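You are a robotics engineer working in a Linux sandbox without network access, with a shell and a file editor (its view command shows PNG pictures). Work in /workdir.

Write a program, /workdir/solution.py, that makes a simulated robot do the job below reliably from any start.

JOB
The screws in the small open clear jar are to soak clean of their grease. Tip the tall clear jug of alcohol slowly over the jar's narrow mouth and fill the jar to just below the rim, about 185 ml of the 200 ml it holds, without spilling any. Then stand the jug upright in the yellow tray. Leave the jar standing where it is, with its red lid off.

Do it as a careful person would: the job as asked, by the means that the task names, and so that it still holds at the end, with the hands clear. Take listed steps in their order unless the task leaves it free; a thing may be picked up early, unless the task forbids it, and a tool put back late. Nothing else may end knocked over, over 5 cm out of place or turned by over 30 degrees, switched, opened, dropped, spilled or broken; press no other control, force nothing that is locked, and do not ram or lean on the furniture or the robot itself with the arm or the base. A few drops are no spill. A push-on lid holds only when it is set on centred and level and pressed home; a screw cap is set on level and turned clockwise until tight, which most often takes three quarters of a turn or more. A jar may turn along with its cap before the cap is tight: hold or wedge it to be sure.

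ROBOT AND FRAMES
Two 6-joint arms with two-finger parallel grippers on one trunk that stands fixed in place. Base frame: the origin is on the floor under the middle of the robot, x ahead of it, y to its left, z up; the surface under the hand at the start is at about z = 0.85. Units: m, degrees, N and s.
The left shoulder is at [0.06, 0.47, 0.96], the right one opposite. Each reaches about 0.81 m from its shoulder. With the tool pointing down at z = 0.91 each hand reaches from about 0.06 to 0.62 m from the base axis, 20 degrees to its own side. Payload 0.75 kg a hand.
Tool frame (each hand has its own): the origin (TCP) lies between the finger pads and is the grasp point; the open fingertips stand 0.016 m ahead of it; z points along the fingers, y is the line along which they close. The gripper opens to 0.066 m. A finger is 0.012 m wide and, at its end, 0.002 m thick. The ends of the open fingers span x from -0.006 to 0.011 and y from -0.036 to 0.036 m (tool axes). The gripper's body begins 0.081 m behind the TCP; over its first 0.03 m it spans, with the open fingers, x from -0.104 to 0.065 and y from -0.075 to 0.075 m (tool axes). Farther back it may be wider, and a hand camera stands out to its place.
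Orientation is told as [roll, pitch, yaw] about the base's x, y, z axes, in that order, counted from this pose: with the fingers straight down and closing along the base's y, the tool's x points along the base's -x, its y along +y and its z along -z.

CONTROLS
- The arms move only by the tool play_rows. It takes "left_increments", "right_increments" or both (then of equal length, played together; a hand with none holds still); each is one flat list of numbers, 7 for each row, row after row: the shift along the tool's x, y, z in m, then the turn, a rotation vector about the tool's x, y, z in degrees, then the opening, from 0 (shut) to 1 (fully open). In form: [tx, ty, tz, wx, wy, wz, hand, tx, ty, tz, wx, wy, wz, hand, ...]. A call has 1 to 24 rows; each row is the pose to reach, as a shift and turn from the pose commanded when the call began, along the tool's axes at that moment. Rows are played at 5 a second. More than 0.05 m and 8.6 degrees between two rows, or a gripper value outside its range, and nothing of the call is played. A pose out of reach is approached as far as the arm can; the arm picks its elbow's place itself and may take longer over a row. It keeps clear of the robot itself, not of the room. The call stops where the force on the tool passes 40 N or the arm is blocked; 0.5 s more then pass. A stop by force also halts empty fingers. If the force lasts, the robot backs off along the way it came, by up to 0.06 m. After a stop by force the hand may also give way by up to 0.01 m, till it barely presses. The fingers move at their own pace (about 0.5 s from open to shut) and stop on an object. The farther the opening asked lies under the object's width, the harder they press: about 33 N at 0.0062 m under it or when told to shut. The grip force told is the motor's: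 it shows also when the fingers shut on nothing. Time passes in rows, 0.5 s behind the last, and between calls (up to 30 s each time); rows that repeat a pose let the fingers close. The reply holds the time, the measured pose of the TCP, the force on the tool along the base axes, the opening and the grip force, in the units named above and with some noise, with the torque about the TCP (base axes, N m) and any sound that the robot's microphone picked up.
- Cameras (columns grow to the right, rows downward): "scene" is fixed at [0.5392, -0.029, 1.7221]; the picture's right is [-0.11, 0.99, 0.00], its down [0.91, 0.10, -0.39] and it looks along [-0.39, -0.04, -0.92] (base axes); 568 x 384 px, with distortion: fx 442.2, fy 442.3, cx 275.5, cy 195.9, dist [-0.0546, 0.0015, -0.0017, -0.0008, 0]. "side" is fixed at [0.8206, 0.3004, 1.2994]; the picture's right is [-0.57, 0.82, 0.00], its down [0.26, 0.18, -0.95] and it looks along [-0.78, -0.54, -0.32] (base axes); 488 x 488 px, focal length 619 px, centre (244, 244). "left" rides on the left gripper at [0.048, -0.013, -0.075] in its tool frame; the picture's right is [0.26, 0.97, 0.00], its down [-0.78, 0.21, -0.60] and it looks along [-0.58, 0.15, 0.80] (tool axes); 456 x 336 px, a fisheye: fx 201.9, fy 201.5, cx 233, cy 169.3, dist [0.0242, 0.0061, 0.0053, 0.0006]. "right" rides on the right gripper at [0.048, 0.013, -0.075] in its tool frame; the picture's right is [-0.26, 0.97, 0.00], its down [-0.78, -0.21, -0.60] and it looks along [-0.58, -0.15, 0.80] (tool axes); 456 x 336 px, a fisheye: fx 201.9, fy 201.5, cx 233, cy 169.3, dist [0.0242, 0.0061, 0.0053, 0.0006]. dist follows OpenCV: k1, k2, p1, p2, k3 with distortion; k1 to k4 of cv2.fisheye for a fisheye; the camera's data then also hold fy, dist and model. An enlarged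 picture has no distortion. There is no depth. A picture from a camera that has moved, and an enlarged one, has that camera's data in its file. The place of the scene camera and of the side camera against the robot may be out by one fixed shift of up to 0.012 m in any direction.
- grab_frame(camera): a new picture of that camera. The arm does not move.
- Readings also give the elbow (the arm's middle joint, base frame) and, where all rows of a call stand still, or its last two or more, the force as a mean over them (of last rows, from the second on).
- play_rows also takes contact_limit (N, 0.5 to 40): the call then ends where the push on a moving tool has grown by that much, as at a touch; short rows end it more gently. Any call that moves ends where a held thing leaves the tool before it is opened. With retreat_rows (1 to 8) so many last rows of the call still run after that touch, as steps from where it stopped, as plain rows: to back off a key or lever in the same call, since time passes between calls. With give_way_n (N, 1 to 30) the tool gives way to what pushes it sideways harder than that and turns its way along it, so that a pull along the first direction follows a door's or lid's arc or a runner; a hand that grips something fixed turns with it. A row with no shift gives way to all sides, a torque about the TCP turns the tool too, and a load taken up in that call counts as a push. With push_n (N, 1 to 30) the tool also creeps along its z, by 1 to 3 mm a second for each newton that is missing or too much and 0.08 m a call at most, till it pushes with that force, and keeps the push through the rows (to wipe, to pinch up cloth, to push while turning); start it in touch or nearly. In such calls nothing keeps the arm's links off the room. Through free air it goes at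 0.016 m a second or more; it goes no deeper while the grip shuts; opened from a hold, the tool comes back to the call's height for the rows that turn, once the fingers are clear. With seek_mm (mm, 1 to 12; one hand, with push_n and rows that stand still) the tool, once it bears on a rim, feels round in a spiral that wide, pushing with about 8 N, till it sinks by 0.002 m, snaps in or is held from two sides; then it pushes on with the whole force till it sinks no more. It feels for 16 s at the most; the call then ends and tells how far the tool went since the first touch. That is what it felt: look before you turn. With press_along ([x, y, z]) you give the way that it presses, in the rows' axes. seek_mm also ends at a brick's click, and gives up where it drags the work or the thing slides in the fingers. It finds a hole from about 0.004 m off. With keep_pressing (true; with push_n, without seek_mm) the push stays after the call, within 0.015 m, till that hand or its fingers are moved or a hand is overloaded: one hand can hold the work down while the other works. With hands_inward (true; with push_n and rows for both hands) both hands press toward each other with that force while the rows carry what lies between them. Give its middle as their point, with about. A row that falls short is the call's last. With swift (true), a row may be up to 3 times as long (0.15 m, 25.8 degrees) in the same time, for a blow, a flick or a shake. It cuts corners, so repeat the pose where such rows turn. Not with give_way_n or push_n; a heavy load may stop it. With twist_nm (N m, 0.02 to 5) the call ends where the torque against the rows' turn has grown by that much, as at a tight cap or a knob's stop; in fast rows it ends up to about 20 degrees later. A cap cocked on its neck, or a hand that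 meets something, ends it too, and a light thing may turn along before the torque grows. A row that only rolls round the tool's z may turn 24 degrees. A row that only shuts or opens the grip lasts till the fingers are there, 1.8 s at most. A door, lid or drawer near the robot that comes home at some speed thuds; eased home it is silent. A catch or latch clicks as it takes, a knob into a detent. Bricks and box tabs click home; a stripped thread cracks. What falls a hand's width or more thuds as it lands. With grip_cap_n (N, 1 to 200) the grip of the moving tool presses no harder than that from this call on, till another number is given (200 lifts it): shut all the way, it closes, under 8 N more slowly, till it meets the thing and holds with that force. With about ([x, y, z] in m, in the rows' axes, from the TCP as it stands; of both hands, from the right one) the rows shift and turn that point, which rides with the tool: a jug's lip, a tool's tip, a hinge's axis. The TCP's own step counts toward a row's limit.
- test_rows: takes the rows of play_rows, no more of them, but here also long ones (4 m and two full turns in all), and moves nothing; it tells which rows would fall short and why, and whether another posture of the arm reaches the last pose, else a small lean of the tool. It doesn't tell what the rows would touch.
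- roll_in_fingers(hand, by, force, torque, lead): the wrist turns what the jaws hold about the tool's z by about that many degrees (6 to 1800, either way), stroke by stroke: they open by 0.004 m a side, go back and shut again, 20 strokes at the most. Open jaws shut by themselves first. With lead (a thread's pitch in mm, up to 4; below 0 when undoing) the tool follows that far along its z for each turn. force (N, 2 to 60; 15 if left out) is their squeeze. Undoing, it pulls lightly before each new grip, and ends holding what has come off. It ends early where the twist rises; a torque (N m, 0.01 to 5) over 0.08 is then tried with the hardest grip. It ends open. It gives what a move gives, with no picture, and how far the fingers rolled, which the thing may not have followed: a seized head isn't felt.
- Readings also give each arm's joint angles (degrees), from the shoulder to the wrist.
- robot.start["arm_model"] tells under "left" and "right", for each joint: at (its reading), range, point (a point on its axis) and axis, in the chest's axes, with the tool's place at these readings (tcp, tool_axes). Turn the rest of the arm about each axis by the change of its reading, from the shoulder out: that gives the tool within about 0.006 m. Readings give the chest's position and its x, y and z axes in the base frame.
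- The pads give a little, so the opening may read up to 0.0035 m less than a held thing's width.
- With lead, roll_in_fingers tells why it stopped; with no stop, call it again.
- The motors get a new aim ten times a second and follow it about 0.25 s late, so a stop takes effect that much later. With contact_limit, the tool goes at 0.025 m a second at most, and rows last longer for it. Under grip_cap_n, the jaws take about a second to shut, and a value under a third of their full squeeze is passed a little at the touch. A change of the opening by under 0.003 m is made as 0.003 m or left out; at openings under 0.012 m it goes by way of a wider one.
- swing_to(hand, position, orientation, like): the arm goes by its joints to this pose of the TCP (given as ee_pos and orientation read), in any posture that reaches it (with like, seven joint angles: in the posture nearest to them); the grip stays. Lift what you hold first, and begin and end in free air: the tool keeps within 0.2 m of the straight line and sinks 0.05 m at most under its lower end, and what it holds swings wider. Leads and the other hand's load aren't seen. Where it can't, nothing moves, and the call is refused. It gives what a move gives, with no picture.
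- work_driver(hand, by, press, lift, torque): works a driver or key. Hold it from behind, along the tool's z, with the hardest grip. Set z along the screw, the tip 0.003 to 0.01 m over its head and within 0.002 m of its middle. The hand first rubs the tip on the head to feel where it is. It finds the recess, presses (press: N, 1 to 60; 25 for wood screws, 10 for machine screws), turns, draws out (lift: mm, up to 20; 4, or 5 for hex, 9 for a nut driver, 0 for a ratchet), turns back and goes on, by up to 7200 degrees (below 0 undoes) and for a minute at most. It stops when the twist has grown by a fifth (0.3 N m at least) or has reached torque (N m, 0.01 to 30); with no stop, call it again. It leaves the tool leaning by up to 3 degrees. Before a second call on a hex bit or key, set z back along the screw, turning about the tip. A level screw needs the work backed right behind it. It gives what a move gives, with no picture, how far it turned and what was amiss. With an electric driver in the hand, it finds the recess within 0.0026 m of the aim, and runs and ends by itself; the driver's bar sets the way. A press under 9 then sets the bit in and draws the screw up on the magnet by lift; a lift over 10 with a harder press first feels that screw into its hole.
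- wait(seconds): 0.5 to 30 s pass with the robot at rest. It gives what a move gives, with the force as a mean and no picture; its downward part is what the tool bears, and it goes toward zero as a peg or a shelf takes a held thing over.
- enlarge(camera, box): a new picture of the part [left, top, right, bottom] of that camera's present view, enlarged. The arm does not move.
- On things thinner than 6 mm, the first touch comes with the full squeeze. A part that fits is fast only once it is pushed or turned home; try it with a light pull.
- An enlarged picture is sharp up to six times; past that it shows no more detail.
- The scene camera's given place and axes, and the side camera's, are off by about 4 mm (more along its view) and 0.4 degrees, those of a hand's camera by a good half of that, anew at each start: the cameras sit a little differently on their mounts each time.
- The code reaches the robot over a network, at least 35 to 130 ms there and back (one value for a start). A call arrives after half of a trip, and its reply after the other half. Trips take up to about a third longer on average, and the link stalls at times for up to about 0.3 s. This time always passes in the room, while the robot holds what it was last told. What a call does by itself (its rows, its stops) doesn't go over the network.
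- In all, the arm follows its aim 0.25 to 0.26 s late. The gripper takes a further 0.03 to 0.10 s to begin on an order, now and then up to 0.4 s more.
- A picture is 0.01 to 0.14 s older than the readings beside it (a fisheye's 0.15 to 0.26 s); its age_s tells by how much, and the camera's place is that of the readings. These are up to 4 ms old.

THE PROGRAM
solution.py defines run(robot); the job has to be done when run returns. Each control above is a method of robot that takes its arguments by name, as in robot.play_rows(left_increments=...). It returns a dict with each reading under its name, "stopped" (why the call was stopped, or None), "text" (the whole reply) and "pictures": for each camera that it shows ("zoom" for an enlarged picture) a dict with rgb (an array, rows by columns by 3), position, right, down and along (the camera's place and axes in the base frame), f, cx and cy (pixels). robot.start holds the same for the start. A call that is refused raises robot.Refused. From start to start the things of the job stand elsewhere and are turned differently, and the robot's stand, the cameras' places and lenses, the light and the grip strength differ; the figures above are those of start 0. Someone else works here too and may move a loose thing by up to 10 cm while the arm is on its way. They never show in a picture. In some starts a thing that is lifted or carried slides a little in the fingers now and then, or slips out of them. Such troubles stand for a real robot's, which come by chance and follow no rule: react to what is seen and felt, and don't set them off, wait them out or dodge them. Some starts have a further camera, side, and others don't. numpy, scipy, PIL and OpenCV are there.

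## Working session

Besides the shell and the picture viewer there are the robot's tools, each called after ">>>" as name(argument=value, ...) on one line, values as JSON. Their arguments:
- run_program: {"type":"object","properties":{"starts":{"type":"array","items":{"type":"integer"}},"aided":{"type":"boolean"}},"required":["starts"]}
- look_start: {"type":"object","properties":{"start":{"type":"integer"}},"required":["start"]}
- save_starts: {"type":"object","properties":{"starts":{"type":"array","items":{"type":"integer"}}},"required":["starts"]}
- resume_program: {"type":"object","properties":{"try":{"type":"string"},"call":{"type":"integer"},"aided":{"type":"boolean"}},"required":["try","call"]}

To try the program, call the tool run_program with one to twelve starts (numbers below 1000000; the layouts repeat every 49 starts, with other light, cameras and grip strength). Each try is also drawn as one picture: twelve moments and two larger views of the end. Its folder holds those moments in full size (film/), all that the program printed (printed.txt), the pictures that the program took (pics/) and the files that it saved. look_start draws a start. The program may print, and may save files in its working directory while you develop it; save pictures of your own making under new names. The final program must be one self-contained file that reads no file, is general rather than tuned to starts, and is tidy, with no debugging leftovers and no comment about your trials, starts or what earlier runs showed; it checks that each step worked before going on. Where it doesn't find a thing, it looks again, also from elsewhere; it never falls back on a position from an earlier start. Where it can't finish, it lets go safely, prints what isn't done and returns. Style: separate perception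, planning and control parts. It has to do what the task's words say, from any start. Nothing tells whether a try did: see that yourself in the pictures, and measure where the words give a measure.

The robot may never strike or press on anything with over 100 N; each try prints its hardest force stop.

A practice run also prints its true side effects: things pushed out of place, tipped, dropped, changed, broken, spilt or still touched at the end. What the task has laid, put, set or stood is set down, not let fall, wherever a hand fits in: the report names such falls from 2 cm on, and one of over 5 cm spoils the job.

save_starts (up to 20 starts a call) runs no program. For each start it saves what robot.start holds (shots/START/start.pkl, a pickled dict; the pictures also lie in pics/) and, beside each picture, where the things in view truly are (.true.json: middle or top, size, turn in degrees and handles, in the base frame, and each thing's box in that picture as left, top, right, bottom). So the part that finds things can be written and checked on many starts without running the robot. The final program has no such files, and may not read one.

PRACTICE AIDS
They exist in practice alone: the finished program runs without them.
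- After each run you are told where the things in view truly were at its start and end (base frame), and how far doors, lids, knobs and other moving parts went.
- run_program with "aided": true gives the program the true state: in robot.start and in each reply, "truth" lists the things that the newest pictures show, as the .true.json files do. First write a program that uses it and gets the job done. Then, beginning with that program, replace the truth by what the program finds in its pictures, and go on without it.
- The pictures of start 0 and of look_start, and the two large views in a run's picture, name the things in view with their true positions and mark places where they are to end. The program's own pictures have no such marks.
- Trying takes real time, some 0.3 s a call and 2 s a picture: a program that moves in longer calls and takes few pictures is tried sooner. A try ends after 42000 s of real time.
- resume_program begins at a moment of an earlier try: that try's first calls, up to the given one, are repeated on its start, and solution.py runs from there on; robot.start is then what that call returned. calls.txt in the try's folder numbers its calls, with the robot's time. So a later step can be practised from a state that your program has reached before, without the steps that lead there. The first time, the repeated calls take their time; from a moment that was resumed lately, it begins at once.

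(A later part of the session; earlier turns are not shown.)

```bash
cd /workdir && ls -la . src exp tools my | head -120 && wc -l src/*.py && cat src/a_geometry.py
```

```text
.:
total 72
drwxr-xr-x 11 agent agent  4096 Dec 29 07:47 .
drwxr-xr-x 22 root  root   4096 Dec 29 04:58 ..
drwxr-xr-x  2 agent agent  4096 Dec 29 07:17 exp
drwxr-xr-x  2 agent agent  4096 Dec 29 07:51 my
drwxr-xr-x  3 agent agent  4096 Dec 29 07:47 old
drwxr-xr-x  2 agent agent  4096 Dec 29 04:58 pics
drwxr-xr-x 13 agent agent  4096 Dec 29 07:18 runs
drwxr-xr-x 41 agent agent  4096 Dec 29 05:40 shots
-rw-r--r--  1 agent agent 25768 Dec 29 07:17 solution.py
drwxr-xr-x  2 agent agent  4096 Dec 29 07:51 src
drwxr-xr-x  3 agent agent  4096 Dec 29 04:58 start0
drwxr-xr-x  2 agent agent  4096 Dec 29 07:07 tools

exp:
total 40
drwxr-xr-x  2 agent agent 4096 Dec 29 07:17 .
drwxr-xr-x 11 agent agent 4096 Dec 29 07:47 ..
-rw-r--r--  1 agent agent 5332 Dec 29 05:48 base.py
-rw-r--r--  1 agent agent  706 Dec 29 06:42 dev.py
-rw-r--r--  1 agent agent 1060 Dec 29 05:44 e1.py
-rw-r--r--  1 agent agent 2850 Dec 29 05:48 e2.py
-rw-r--r--  1 agent agent 4907 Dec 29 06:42 e3.py
-rw-r--r--  1 agent agent 2630 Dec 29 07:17 e4.py

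my:
total 8904
drwxr-xr-x  2 agent agent    4096 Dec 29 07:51 .
drwxr-xr-x 11 agent agent    4096 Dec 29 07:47 ..
-rw-r--r--  1 agent agent 2455142 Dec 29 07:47 a.png
-rw-r--r--  1 agent agent 3015128 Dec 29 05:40 m1.png
-rw-r--r--  1 agent agent 3595790 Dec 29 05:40 m2.png
-rw-r--r--  1 agent agent    1884 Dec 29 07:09 t1.py
-rw-r--r--  1 agent agent     988 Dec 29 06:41 t2.py
-rw-r--r--  1 agent agent     503 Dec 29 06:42 t3.py
-rw-r--r--  1 agent agent     400 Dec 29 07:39 t4.py
-rw-r--r--  1 agent agent     722 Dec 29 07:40 t5.py
-rw-r--r--  1 agent agent    1722 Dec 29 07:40 t6.py
-rw-r--r--  1 agent agent     630 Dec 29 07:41 t7.py
-rw-r--r--  1 agent agent    1227 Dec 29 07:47 t8.py
-rw-r--r--  1 agent agent    2574 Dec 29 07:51 t9.py

src:
total 64
drwxr-xr-x  2 agent agent  4096 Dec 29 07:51 .
drwxr-xr-x 11 agent agent  4096 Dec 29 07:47 ..
-rw-r--r--  1 agent agent  4031 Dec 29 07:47 a_geometry.py
-rw-r--r--  1 agent agent 11642 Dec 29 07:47 b_fit.py
-rw-r--r--  1 agent agent  5365 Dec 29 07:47 c_bench.py
-rw-r--r--  1 agent agent  1737 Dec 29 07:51 d_liquid.py
-rw-r--r--  1 agent agent  4883 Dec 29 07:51 e_kinematics.py
-rw-r--r--  1 agent agent 14717 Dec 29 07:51 f_plan.py
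-rw-r--r--  1 agent agent  3987 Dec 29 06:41 g_arm.py

tools:
total 32
drwxr-xr-x  2 agent agent 4096 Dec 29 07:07 .
drwxr-xr-x 11 agent agent 4096 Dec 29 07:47 ..
-rw-r--r--  1 agent agent 1181 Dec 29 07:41 lib.py
-rw-r--r--  1 agent agent  642 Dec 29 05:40 list.py
-rw-r--r--  1 agent agent  528 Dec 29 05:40 mont.py
-rw-r--r--  1 agent agent 1127 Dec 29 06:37 pic.py
-rw-r--r--  1 agent agent  816 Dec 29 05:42 tile.py
-rw-r--r--  1 agent agent  471 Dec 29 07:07 zooms.py
  133 src/a_geometry.py
  238 src/b_fit.py
  107 src/c_bench.py
   43 src/d_liquid.py
   95 src/e_kinematics.py
  291 src/f_plan.py
   87 src/g_arm.py
  994 total
"""Fill the screw jar with alcohol from the jug, then stand the jug in the yellow tray.

The jug is too wide for the gripper, so one hand pinches its wall at the rim and pours over the opposite side,
while the other hand's camera watches the lip and the level in the jar. Lengths are in metres, angles in degrees
unless noted, and poses are 4 x 4 matrices in the base frame.
"""
import cv2
import numpy as np
from scipy.spatial.transform import Rotation

# ================================================================ the things

TABLE_Z = 0.85
JUG_HEIGHT, JUG_RIM_R, JUG_FOOT_R, JUG_WALL = 0.120, 0.041, 0.036, 0.002
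JUG_TAPER = (JUG_RIM_R - JUG_FOOT_R) / JUG_HEIGHT
JAR_HEIGHT, JAR_BODY_R, JAR_NECK_R = 0.0825, 0.033, 0.025
RING_HEIGHT, RING_R = 0.067, 0.0265
RING_TO_MOUTH = JAR_HEIGHT - RING_HEIGHT
TRAY_HALF, TRAY_HEIGHT, TRAY_FLOOR = np.array([0.10, 0.07]), 0.030, 0.003

# ================================================================ geometry

UP = np.array([0.0, 0.0, 1.0])


def norm(v):
    return np.linalg.norm(v, axis=-1)


def dot(a, b):
    return (a * b).sum(-1)


def unit(v):
    v = np.asarray(v, float)
    return v / (norm(v)[..., None] + 1e-12)


def heading(degrees):
    a = np.radians(degrees)
    return np.stack([np.cos(a), np.sin(a), np.zeros_like(a)], -1)


def azimuth(v):
    return np.degrees(np.arctan2(v[..., 1], v[..., 0]))


def wrapped(degrees):
    return (degrees + 180) % 360 - 180


def angle_between(a, b):
    return np.degrees(np.arccos(np.clip(dot(unit(a), unit(b)), -1, 1)))


def turn(axis, degrees):
    vectors = unit(axis) * np.radians(degrees)[..., None]
    return Rotation.from_rotvec(vectors.reshape(-1, 3)).as_matrix().reshape(vectors.shape + (3,))


def turn_onto(a, b):
    """The least rotation that takes direction a to direction b."""
    return turn(np.cross(a, b), angle_between(a, b))


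def pose(R, p):
    p = np.asarray(p, float)
    T = np.zeros(np.broadcast_shapes(R.shape[:-2], p.shape[:-1]) + (4, 4))
    T[..., :3, :3], T[..., :3, 3], T[..., 3, 3] = R, p, 1
    return T


def standing(centre, axis=UP):
    return pose(turn_onto(UP, axis), centre)


def origin(T):
    return T[..., :3, 3]


def axis_of(T):
    return T[..., :3, 2]


def shifted(T, d):
    return pose(T[..., :3, :3], origin(T) + d)


def inverse(T):
    return np.linalg.inv(T)


def apply(T, points):
    """One point or a list of points, carried by one pose or by many."""
    points = np.asarray(points, float)
    moved = np.atleast_2d(points) @ np.swapaxes(T[..., :3, :3], -1, -2) + origin(T)[..., None, :]
    return moved[..., 0, :] if points.ndim == 1 else moved


def blend(A, B, s):
    """Poses at the fractions s of the straight way from A to B."""
    s = np.asarray(s)[:, None]
    w = Rotation.from_matrix(A[:3, :3].T @ B[:3, :3]).as_rotvec()
    return pose(A[:3, :3] @ Rotation.from_rotvec(w * s).as_matrix(), (1 - s) * origin(A) + s * origin(B))


def separation(A, B):
    """Distance and angle between poses."""
    cosine = ((A[..., :3, :3] * B[..., :3, :3]).sum((-1, -2)) - 1) / 2
    return norm(origin(A) - origin(B)), np.degrees(np.arccos(np.clip(cosine, -1, 1)))


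def spokes(axis, count, first=(1.0, 0.1, 0.0)):
    """Unit vectors evenly spaced round an axis."""
    a = unit(first - dot(first, axis) * axis)
    t = np.linspace(0, 2 * np.pi, count, endpoint=False)[:, None]
    return np.cos(t) * a + np.sin(t) * np.cross(axis, a)


def mesh(*ranges):
    """All combinations of values from several ranges, one a row."""
    return np.stack(np.meshgrid(*ranges, indexing="ij"), -1).reshape(-1, len(ranges))


def cylinder_points(levels, count=12):
    """Points on circles round the z axis, given as (height, radius)."""
    return np.concatenate([z * UP + r * spokes(UP, count) for z, r in levels])


JUG_POINTS = cylinder_points([(0, JUG_RIM_R), (-JUG_HEIGHT, JUG_FOOT_R)], 16)
JAR_POINTS = cylinder_points([(RING_TO_MOUTH, JAR_NECK_R), (0, 0.028), (-0.017, JAR_BODY_R), (-0.04, JAR_BODY_R),
                              (-RING_HEIGHT, JAR_BODY_R)])
```

```bash
cd /workdir && cat src/b_fit.py src/c_bench.py src/d_liquid.py
```

```text
# ================================================================ perception: pictures and outline fits

class View:
    """One picture with its camera model."""

    def __init__(self, picture):
        self.rgb = np.asarray(picture["rgb"], np.float32)
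        self.height, self.width = self.rgb.shape[:2]
        self.position = np.asarray(picture["position"], float)
        self.axes = unit(np.array([picture["right"], picture["down"], picture["along"]], float))
        self.f = np.array([picture["f"], picture.get("fy") or picture["f"]], float)
        self.centre = np.array([picture["cx"], picture["cy"]], float)
        self.dist = picture.get("dist")
        self.fisheye = picture.get("model") == "fisheye"

    def project(self, points):
        c = (np.asarray(points, float) - self.position) @ self.axes.T
        xy, z = c[..., :2], c[..., 2:]
        if self.fisheye:
            r = norm(xy)[..., None] + 1e-12
            a = np.arctan2(r, z)
            k, a2 = self.dist, a * a
            xy = xy / r * a * (1 + a2 * (k[0] + a2 * (k[1] + a2 * (k[2] + a2 * k[3]))))
        else:
            xy = xy / np.maximum(z, 1e-4)
            if self.dist is not None:
                k1, k2, p1, p2, k3 = self.dist
                x, y = np.moveaxis(np.clip(xy, -1.5, 1.5), -1, 0)
                r2 = x * x + y * y
                g = 1 + r2 * (k1 + r2 * (k2 + r2 * k3))
                xy = np.stack([x * g + 2 * p1 * x * y + p2 * (r2 + 2 * x * x),
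                               y * g + p1 * (r2 + 2 * y * y) + 2 * p2 * x * y], -1)
        return xy * self.f + self.centre

    def pixels_per_metre(self, point):
        return float(self.f[0] / norm(point - self.position))

    def inside(self, uv, margin=1.0):
        return ((uv > margin) & (uv < np.array([self.width, self.height]) - margin)).all(-1)

    def box_around(self, point, reach):
        """The square of pixels that covers this much to each side of a point, kept inside the picture."""
        half = int(np.clip(reach * self.pixels_per_metre(point), 16, self.height // 2 - 1))
        u, v = np.clip(self.project(point), half, np.array([self.width, self.height]) - half).astype(int)
        return [int(u - half), int(v - half), int(u + half), int(v + half)]

    def channels(self, blur):
        return np.moveaxis(cv2.GaussianBlur(self.rgb, (0, 0), blur), -1, 0)

    def redness(self):
        r, g, b = self.channels(0.6)
        return np.clip((r - g - np.maximum(g - b, 0)) / (r + g + b + 30), 0, 1)

    def tints(self):
        """How yellow and how blue each pixel is, whatever its brightness."""
        r, g, b = self.channels(0.8) + 8
        return np.dstack([(2 * g - r - b) / (r + g + b), np.log(b / r)])

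    def lit(self):
        """1 where the picture shows something other than the black robot or the lens's dark border."""
        brightest = cv2.GaussianBlur(self.rgb.max(-1), (0, 0), 1.0)
        return (brightest > 0.3 * np.percentile(brightest[::4, ::4], 85)).astype(np.float32)


def sample(image, uv):
    """Image values at continuous pixel positions of any shape; zero outside."""
    flat = np.clip(uv.reshape(-1, 2) - 0.5, -9, 9999).astype(np.float32)
    count, width = len(flat), 1024
    flat = np.concatenate([flat, np.zeros((-count % width, 2), np.float32)]).reshape(-1, width, 2)
    values = cv2.remap(image, flat, None, cv2.INTER_LINEAR)
    return values.reshape((-1,) + image.shape[2:])[:count].reshape(uv.shape[:-1] + image.shape[2:])


def trace(view, points, tangents):
    """Pixel positions and unit normals of a space curve."""
    uv = view.project(points)
    t = unit(view.project(points + 1e-4 * tangents) - uv)
    return uv, np.stack([t[..., 1], -t[..., 0]], -1)


def fit_outline(view, guess, curves, evidence, widths, doubt):
    """Pulls a thing's outline onto the picture; returns its pose and the evidence at each point of the outline.

    curves(pose) gives points and tangents, evidence(uv, normals) a number from 0 to 1 for each place. widths are
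    the capture ranges in pixels, coarse to fine; doubt is that about the guess's place, lean and spin (radians).
    """
    def beside(uv, normals, offsets):
        return evidence(uv[:, None] + normals[:, None] * offsets[:, None], normals[:, None])

    x, T = np.zeros(6), guess
    prior = 1 / np.repeat(doubt, [3, 2, 1]) ** 2
    for width in np.repeat(widths, 4):
        points, tangents = curves(T)
        uv, normals = trace(view, points, tangents)
        offsets = np.linspace(-2.5, 2.5, 21) * width
        pull = beside(uv, normals, offsets) ** 2 * np.exp(-0.5 * (offsets / width) ** 2)
        miss = (pull * offsets).sum(1) / (pull.sum(1) + 1e-9)
        weight = pull.max(1) / (0.5 * width + 0.5) ** 2
        slope = dot(view.project(points[:, None] + 1e-4 * np.eye(3)) - uv[:, None], normals[:, None]) / 1e-4
        J = np.hstack([slope, np.cross(points - origin(T), slope)])
        x += np.linalg.solve(J.T * weight @ J + np.diag(prior), 1.3 * J.T @ (weight * miss) - prior * x)
        T = pose(cv2.Rodrigues(x[3:])[0] @ guess[:3, :3], origin(guess) + x[:3])
    return T, beside(*trace(view, *curves(T)), np.array([-0.7, 0, 0.7]) * widths[-1]).max(1)


def placed_scores(view, placed, tangents, evidence):
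    """The mean evidence for each of many placings of one curve."""
    return np.concatenate([evidence(*trace(view, part, tangents)).mean(1)
                           for part in np.array_split(placed, 1 + len(placed) // 2000)])


def distinct_best(scores, places, count, apart):
    """Indices of the highest scores whose places lie apart."""
    scores, found = scores.ravel().copy(), []
    for _ in range(count):
        found.append(int(scores.argmax()))
        scores[norm(places - places[found[-1]]) <= apart] = -np.inf
    return found


def sight_grid(view, point, across, along, step):
    """Shifts of a point, finely spaced across the line of sight and coarsely along it."""
    sight = unit(point - view.position)
    s = np.arange(-int(across / step), int(across / step) + 1) * step
    grid = mesh(s, s, np.arange(-int(along / step / 4), int(along / step / 4) + 1) * step * 4)
    return grid[norm(grid[:, :2]) <= across] @ np.array([*spokes(sight, 4, view.axes[0])[:2], sight])


# ================================================================ perception: the jar, by the red ring on its neck

def ring_curve(ring):
    s = spokes(axis_of(ring), 72)
    return origin(ring) + RING_R * s, np.cross(axis_of(ring), s)


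def ring_evidence(view, scale, blur=0.0):
    """By how much a thin line is redder than both its sides."""
    red = cv2.GaussianBlur(view.redness(), (0, 0), max(blur, 0.1))
    half = max(0.0035 * scale, 2.0) + blur

    def evidence(uv, normals):
        sides = np.maximum(sample(red, uv + half * normals), sample(red, uv - half * normals))
        return np.tanh(np.maximum(sample(red, uv) - sides, 0) / 0.08)
    return evidence


def fit_ring(view, guess, across=0.0, along=0.0, lean=0.003):
    """The ring's pose near a guess, and the share of the ring that is seen."""
    if across:
        step = max(0.002, across / 22)
        scale = view.pixels_per_metre(origin(guess))
        points, tangents = ring_curve(guess)
        shifts = sight_grid(view, origin(guess), across, along, step)
        scores = placed_scores(view, points[::2] + shifts[:, None], tangents[::2],
                               ring_evidence(view, scale, 0.4 * step * scale))
        guess = shifted(guess, shifts[scores.argmax()])
    scale = view.pixels_per_metre(origin(guess))
    widths = np.maximum(np.array([0.003, 0.002, 0.0015]) * scale, 1.0)
    ring, seen = fit_outline(view, guess, ring_curve, ring_evidence(view, scale), widths,
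                             (max(along, 0.01), lean, lean))
    return ring, float((seen > 0.4).mean())


# ================================================================ perception: the jug, by its outline

def jug_curves(eye, jug):
    """Both edges of the jug's rim, its two sides and the near edge of its foot, as seen from eye.

    Each curve runs so that its normal in the picture points away from the jug's wall.
    """
    centre, axis = origin(jug), axis_of(jug)
    above = (eye - centre) @ axis
    out = unit(eye - centre - above * axis)
    side = np.cross(axis, out)
    graze = np.arccos(np.clip((JUG_RIM_R + above * JUG_TAPER) / ((eye - centre) @ out + 1e-9), -1, 0.98))
    s = spokes(axis, 48, out)
    round_rim = np.cross(s, axis) * np.sign(above)
    points = [centre + JUG_RIM_R * s, centre + (JUG_RIM_R - JUG_WALL) * s]
    tangents = [round_rim, -round_rim]
    depth = np.linspace(0.04, 0.96, 18)[:, None] * JUG_HEIGHT
    for sign in (1, -1):
        n = np.cos(graze) * out + sign * np.sin(graze) * side
        points.append(centre - depth * axis + (JUG_RIM_R - depth * JUG_TAPER) * n)
        tangents.append(np.tile(-sign * (axis + JUG_TAPER * n), (len(depth), 1)))
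    a = np.linspace(-0.85, 0.85, 16)[:, None] * graze
    n = np.cos(a) * out + np.sin(a) * side
    points.append(centre - (JUG_HEIGHT - 0.001) * axis + JUG_FOOT_R * n)
    tangents.append(np.cross(n, axis))
    return np.concatenate(points), np.concatenate(tangents)


def jug_evidence(view, blur=0.7):
    """Colour steps across a curve, where the side towards the jug's wall is not the black robot."""
    image = np.log(cv2.GaussianBlur(view.rgb, (0, 0), blur) + 20)
    tint = image - 0.6 * image.mean(-1, keepdims=True)
    lit = view.lit()

    def step(uv, way):
        return norm(sample(tint, uv + blur * way) - sample(tint, uv - blur * way))

    def evidence(uv, normals):
        edge = np.maximum(step(uv, normals) - step(uv, normals[..., ::-1] * [1, -1]), 0)
        return edge / (edge + 0.04) * sample(lit, uv - 1.5 * normals) * view.inside(uv, 2)
    return evidence


def refine_jug(view, guesses, doubt=(0.006, 0.08, 0.08)):
    """The best of the fits from several guesses, and the share of the outline that it finds."""
    evidence = jug_evidence(view)
    widths = np.maximum(np.array([0.002, 0.001, 0.0005]) * view.pixels_per_metre(origin(guesses[0])), 0.8)
    fits = [fit_outline(view, guess, lambda T: jug_curves(view.position, T), evidence, widths, doubt)
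            for guess in guesses]
    jug, seen = max(fits, key=lambda fit: fit[1].mean())
    return jug, float(seen.mean())


def fit_jug(view, guess, across=0.01, along=0.01, lean=0.1):
    """The jug's pose (origin in the middle of its rim) within some distance of a guess, and the fit's quality."""
    step = max(0.0015, across / 16)
    coarse = jug_evidence(view, max(0.7, 0.5 * step * view.pixels_per_metre(origin(guess))))
    points, tangents = jug_curves(view.position, guess)
    shifts = sight_grid(view, origin(guess), across, along, step)
    scores = placed_scores(view, points[::2] + shifts[:, None], tangents[::2], coarse)
    return refine_jug(view, shifted(guess, shifts[distinct_best(scores, shifts, 4, 0.005)]),
                      (max(along, 0.01), lean, lean))


def search_held_jug(view, jug, pinch):
    """The held jug after it may have turned about the pinch or slid along its own axis."""
    angles = np.linspace(-9, 9, 7)
    moves = mesh(angles, angles, angles[::2], np.arange(0, 37, 4.0))
    turns = Rotation.from_rotvec(moves[:, :3] @ jug[:3, :3].T, degrees=True).as_matrix()
    changes = pose(turns, pinch - turns @ pinch - turns @ axis_of(jug) * moves[:, 3:] / 1000)
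    points, tangents = jug_curves(view.position, jug)
    scores = placed_scores(view, apply(changes, points[::2]), tangents[::2], jug_evidence(view, 2.0))
    return refine_jug(view, [jug, *(changes[distinct_best(scores, moves, 5, 6.1)] @ jug)])


# ================================================================ perception: the bench as a whole

CELL = 0.0025
BENCH_X, BENCH_Y = np.arange(0.12, 0.72, CELL), np.arange(-0.62, 0.62, CELL)
BENCH_SHAPE = (len(BENCH_X), len(BENCH_Y))
BENCH_CELLS = mesh(BENCH_X, BENCH_Y, [0.0])


def from_above(view, image, z):
    """An image laid out on the level plane at height z over the bench."""
    return sample(image, view.project(BENCH_CELLS + z * UP).reshape(BENCH_SHAPE + (2,)))


def disc(radius, hole=-1.0):
    s = np.arange(-round(radius / CELL), round(radius / CELL) + 1) * CELL
    r = np.hypot(*np.meshgrid(s, s))
    return ((r <= radius) & (r >= hole)).astype(np.float32)


def mean_under(image, kernel):
    return cv2.filter2D(image, -1, kernel / np.abs(kernel).sum(), borderType=cv2.BORDER_CONSTANT)


def best_cells(scores, z, count):
    return BENCH_CELLS[distinct_best(scores, BENCH_CELLS, count, 0.05)] + z * UP


def tints_against_wood(view):
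    """The picture's tints, less those of the bench top, which is what most of the bench shows."""
    tints = view.tints()
    top = (from_above(view, view.lit(), TABLE_Z) > 0.99) & (BENCH_X[:, None] > 0.27)
    return tints - np.median(from_above(view, tints, TABLE_Z)[top], 0) if top.any() else tints


def jar_candidates(view):
    """Places where the picture shows something like a thin red ring at the jar's height."""
    z = TABLE_Z + RING_HEIGHT
    thin = cv2.morphologyEx(from_above(view, view.redness(), z), cv2.MORPH_TOPHAT, np.uint8(disc(0.006)))
    return best_cells(mean_under(np.tanh(thin / 0.06), disc(RING_R + 0.002, RING_R - 0.002)), z, 3)


def jug_candidates(view):
    """Places of the jug's rim where the picture shows a light grey patch as wide as its liquid."""
    yellow, blue = np.moveaxis(tints_against_wood(view), -1, 0)
    brightness = view.rgb.mean(-1)
    light = np.clip(4 * brightness / np.percentile(brightness, 75) - 1.8, 0, 1)
    grey = np.exp(-((blue - 0.8) / 0.45) ** 2 - (yellow / 0.12) ** 2) * light
    return best_cells(mean_under(from_above(view, np.float32(grey), TABLE_Z + 0.045), disc(0.034)),
                      TABLE_Z + JUG_HEIGHT, 5)


def tray_curves(eye, tray):
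    """The tray's four sides: at the rim, or at the foot where a side faces the eye. Normals point outwards."""
    points, tangents = [], []
    for out in heading(np.arange(0.0, 360, 90)):
        along = np.cross(out, UP)
        reach, length = np.abs(out[:2]) @ TRAY_HALF, np.abs(along[:2]) @ TRAY_HALF - 0.015
        facing = apply(inverse(tray), eye) @ out > reach + 0.02
        middle = (reach - 0.003) * out - TRAY_HEIGHT * UP if facing else reach * out
        points.append(middle + np.linspace(-length, length, 20)[:, None] * along)
        tangents.append(np.tile(along, (20, 1)))
    return apply(tray, np.concatenate(points)), np.concatenate(tangents) @ tray[:3, :3].T


def find_tray(view, near=None, reach=1.0, up=UP):
    """The tray's pose (origin in the middle of its rim), and the share of its outline that is seen."""
    yellow = np.float32(np.tanh((tints_against_wood(view)[..., 0] - 0.07) / 0.04)) * view.lit()
    z = TABLE_Z + TRAY_HEIGHT if near is None else near[2]
    layout = np.ascontiguousarray(from_above(view, yellow, z - 0.005)[::2, ::2])
    cells = BENCH_CELLS.reshape(BENCH_SHAPE + (3,))[::2, ::2] + z * UP
    allowed = 1.0 if near is None else norm(cells - near) < reach
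    s = np.arange(-28, 29) * 2 * CELL
    best = []
    for yaw in np.arange(0.0, 180, 6):
        beyond = (np.abs(mesh(s, s, [0.0]) @ turn(UP, yaw))[:, :2] - TRAY_HALF).max(1).reshape(len(s), len(s))
        scores = (mean_under(layout, np.float32(2.0 * (beyond < 0) - 1.0 * (beyond < 0.015))) + 1) * allowed
        best.append((scores.max(), yaw, cells.reshape(-1, 3)[scores.argmax()]))
    _, yaw, centre = max(best, key=lambda found: found[0])
    scale, lit = view.pixels_per_metre(centre), view.lit()

    def evidence(uv, normals):
        inner, outer = uv - 1.5 * normals, uv + 1.5 * normals
        step = np.maximum(sample(yellow, inner), 0) - np.maximum(sample(yellow, outer), 0)
        return np.clip(step, 0, 1) * (0.3 + 0.7 * sample(lit, outer)) * view.inside(uv, 3)

    tray, seen = fit_outline(view, pose(turn_onto(UP, up) @ turn(UP, yaw), centre),
                             lambda T: tray_curves(view.position, T), evidence,
                             np.maximum(np.array([0.006, 0.003, 0.002]) * scale, 1.0), (0.004, 0.01, 0.05))
    return tray, float((seen > 0.25).mean())


class Clutter:
    """How far each place on the bench lies from anything but bare bench top, the jug and the jar aside."""

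    def __init__(self, view, jug, jar):
        yellow, blue = np.moveaxis(tints_against_wood(view), -1, 0)
        bare = np.float32((np.abs(yellow) < 0.075) & (np.abs(blue) < 0.5)) * view.lit()
        for outline in (apply(standing(jug), 1.1 * JUG_POINTS), apply(standing(jar), 1.1 * JAR_POINTS)):
            cv2.fillConvexPoly(bare, cv2.convexHull(np.int32(view.project(outline))), 1.0)
        bare = cv2.medianBlur(np.uint8(from_above(view, bare, TABLE_Z + 0.01) > 0.5), 7)
        self.distance = cv2.distanceTransform(np.pad(bare, 1), cv2.DIST_L2, 5)[1:-1, 1:-1] * CELL

    def room(self, points):
        cells = (points[..., :2] - [BENCH_X[0], BENCH_Y[0]]) / CELL + 0.5
        return sample(self.distance, cells[..., ::-1])


# ================================================================ perception: the liquid

JUG_DEPTH = 0.116
JUG_ML_PER_M3 = 1.11e6


def jug_bore(depth):
    """The jug's inner radius at a depth below its rim."""
    return JUG_RIM_R - JUG_WALL - JUG_TAPER * depth


def jug_volume(depth):
    """Millilitres in the upright jug when the surface lies at this depth below the rim."""
    a, b = jug_bore(depth), jug_bore(JUG_DEPTH)
    return JUG_ML_PER_M3 * np.pi * (JUG_DEPTH - depth) * (a * a + a * b + b * b) / 3


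def jug_holds(tilt):
    """Millilitres that the jug holds below its lip at a tilt."""
    depth = (np.arange(100) + 0.5) / 100 * JUG_DEPTH
    r = jug_bore(depth)
    a = np.clip((jug_bore(0) - depth / np.tan(np.radians(np.asarray(tilt))[..., None])) / r, -1, 1)
    return JUG_ML_PER_M3 * JUG_DEPTH * (r * r * (np.arccos(a) - a * np.sqrt(1 - a * a))).mean(-1)


def tilt_holding(volume):
    """The tilt at which this much liquid just reaches the lip."""
    tilts = np.arange(87.0, 20.0, -1.0)
    return float(np.interp(volume, jug_holds(tilts), tilts))


def jug_surface(view, jug):
    """The depth of the liquid's surface below the standing jug's rim, and how clearly its edge shows."""
    depths = np.arange(0.025, 0.108, 0.0005)
    image = np.log(view.channels(0.8)[0] + 20)
    s = spokes(axis_of(jug), 90)
    points = origin(jug) - depths[:, None, None] * axis_of(jug) + jug_bore(depths)[:, None, None] * s
    uv, normals = trace(view, points, np.cross(s, axis_of(jug)))
    darker_inside = sample(image, uv + 1.2 * normals) - sample(image, uv - 1.2 * normals)
    scores = (np.tanh(darker_inside / 0.06) * sample(view.lit(), uv)).mean(1)
    return float(depths[scores.argmax()]), float(scores.max())
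```

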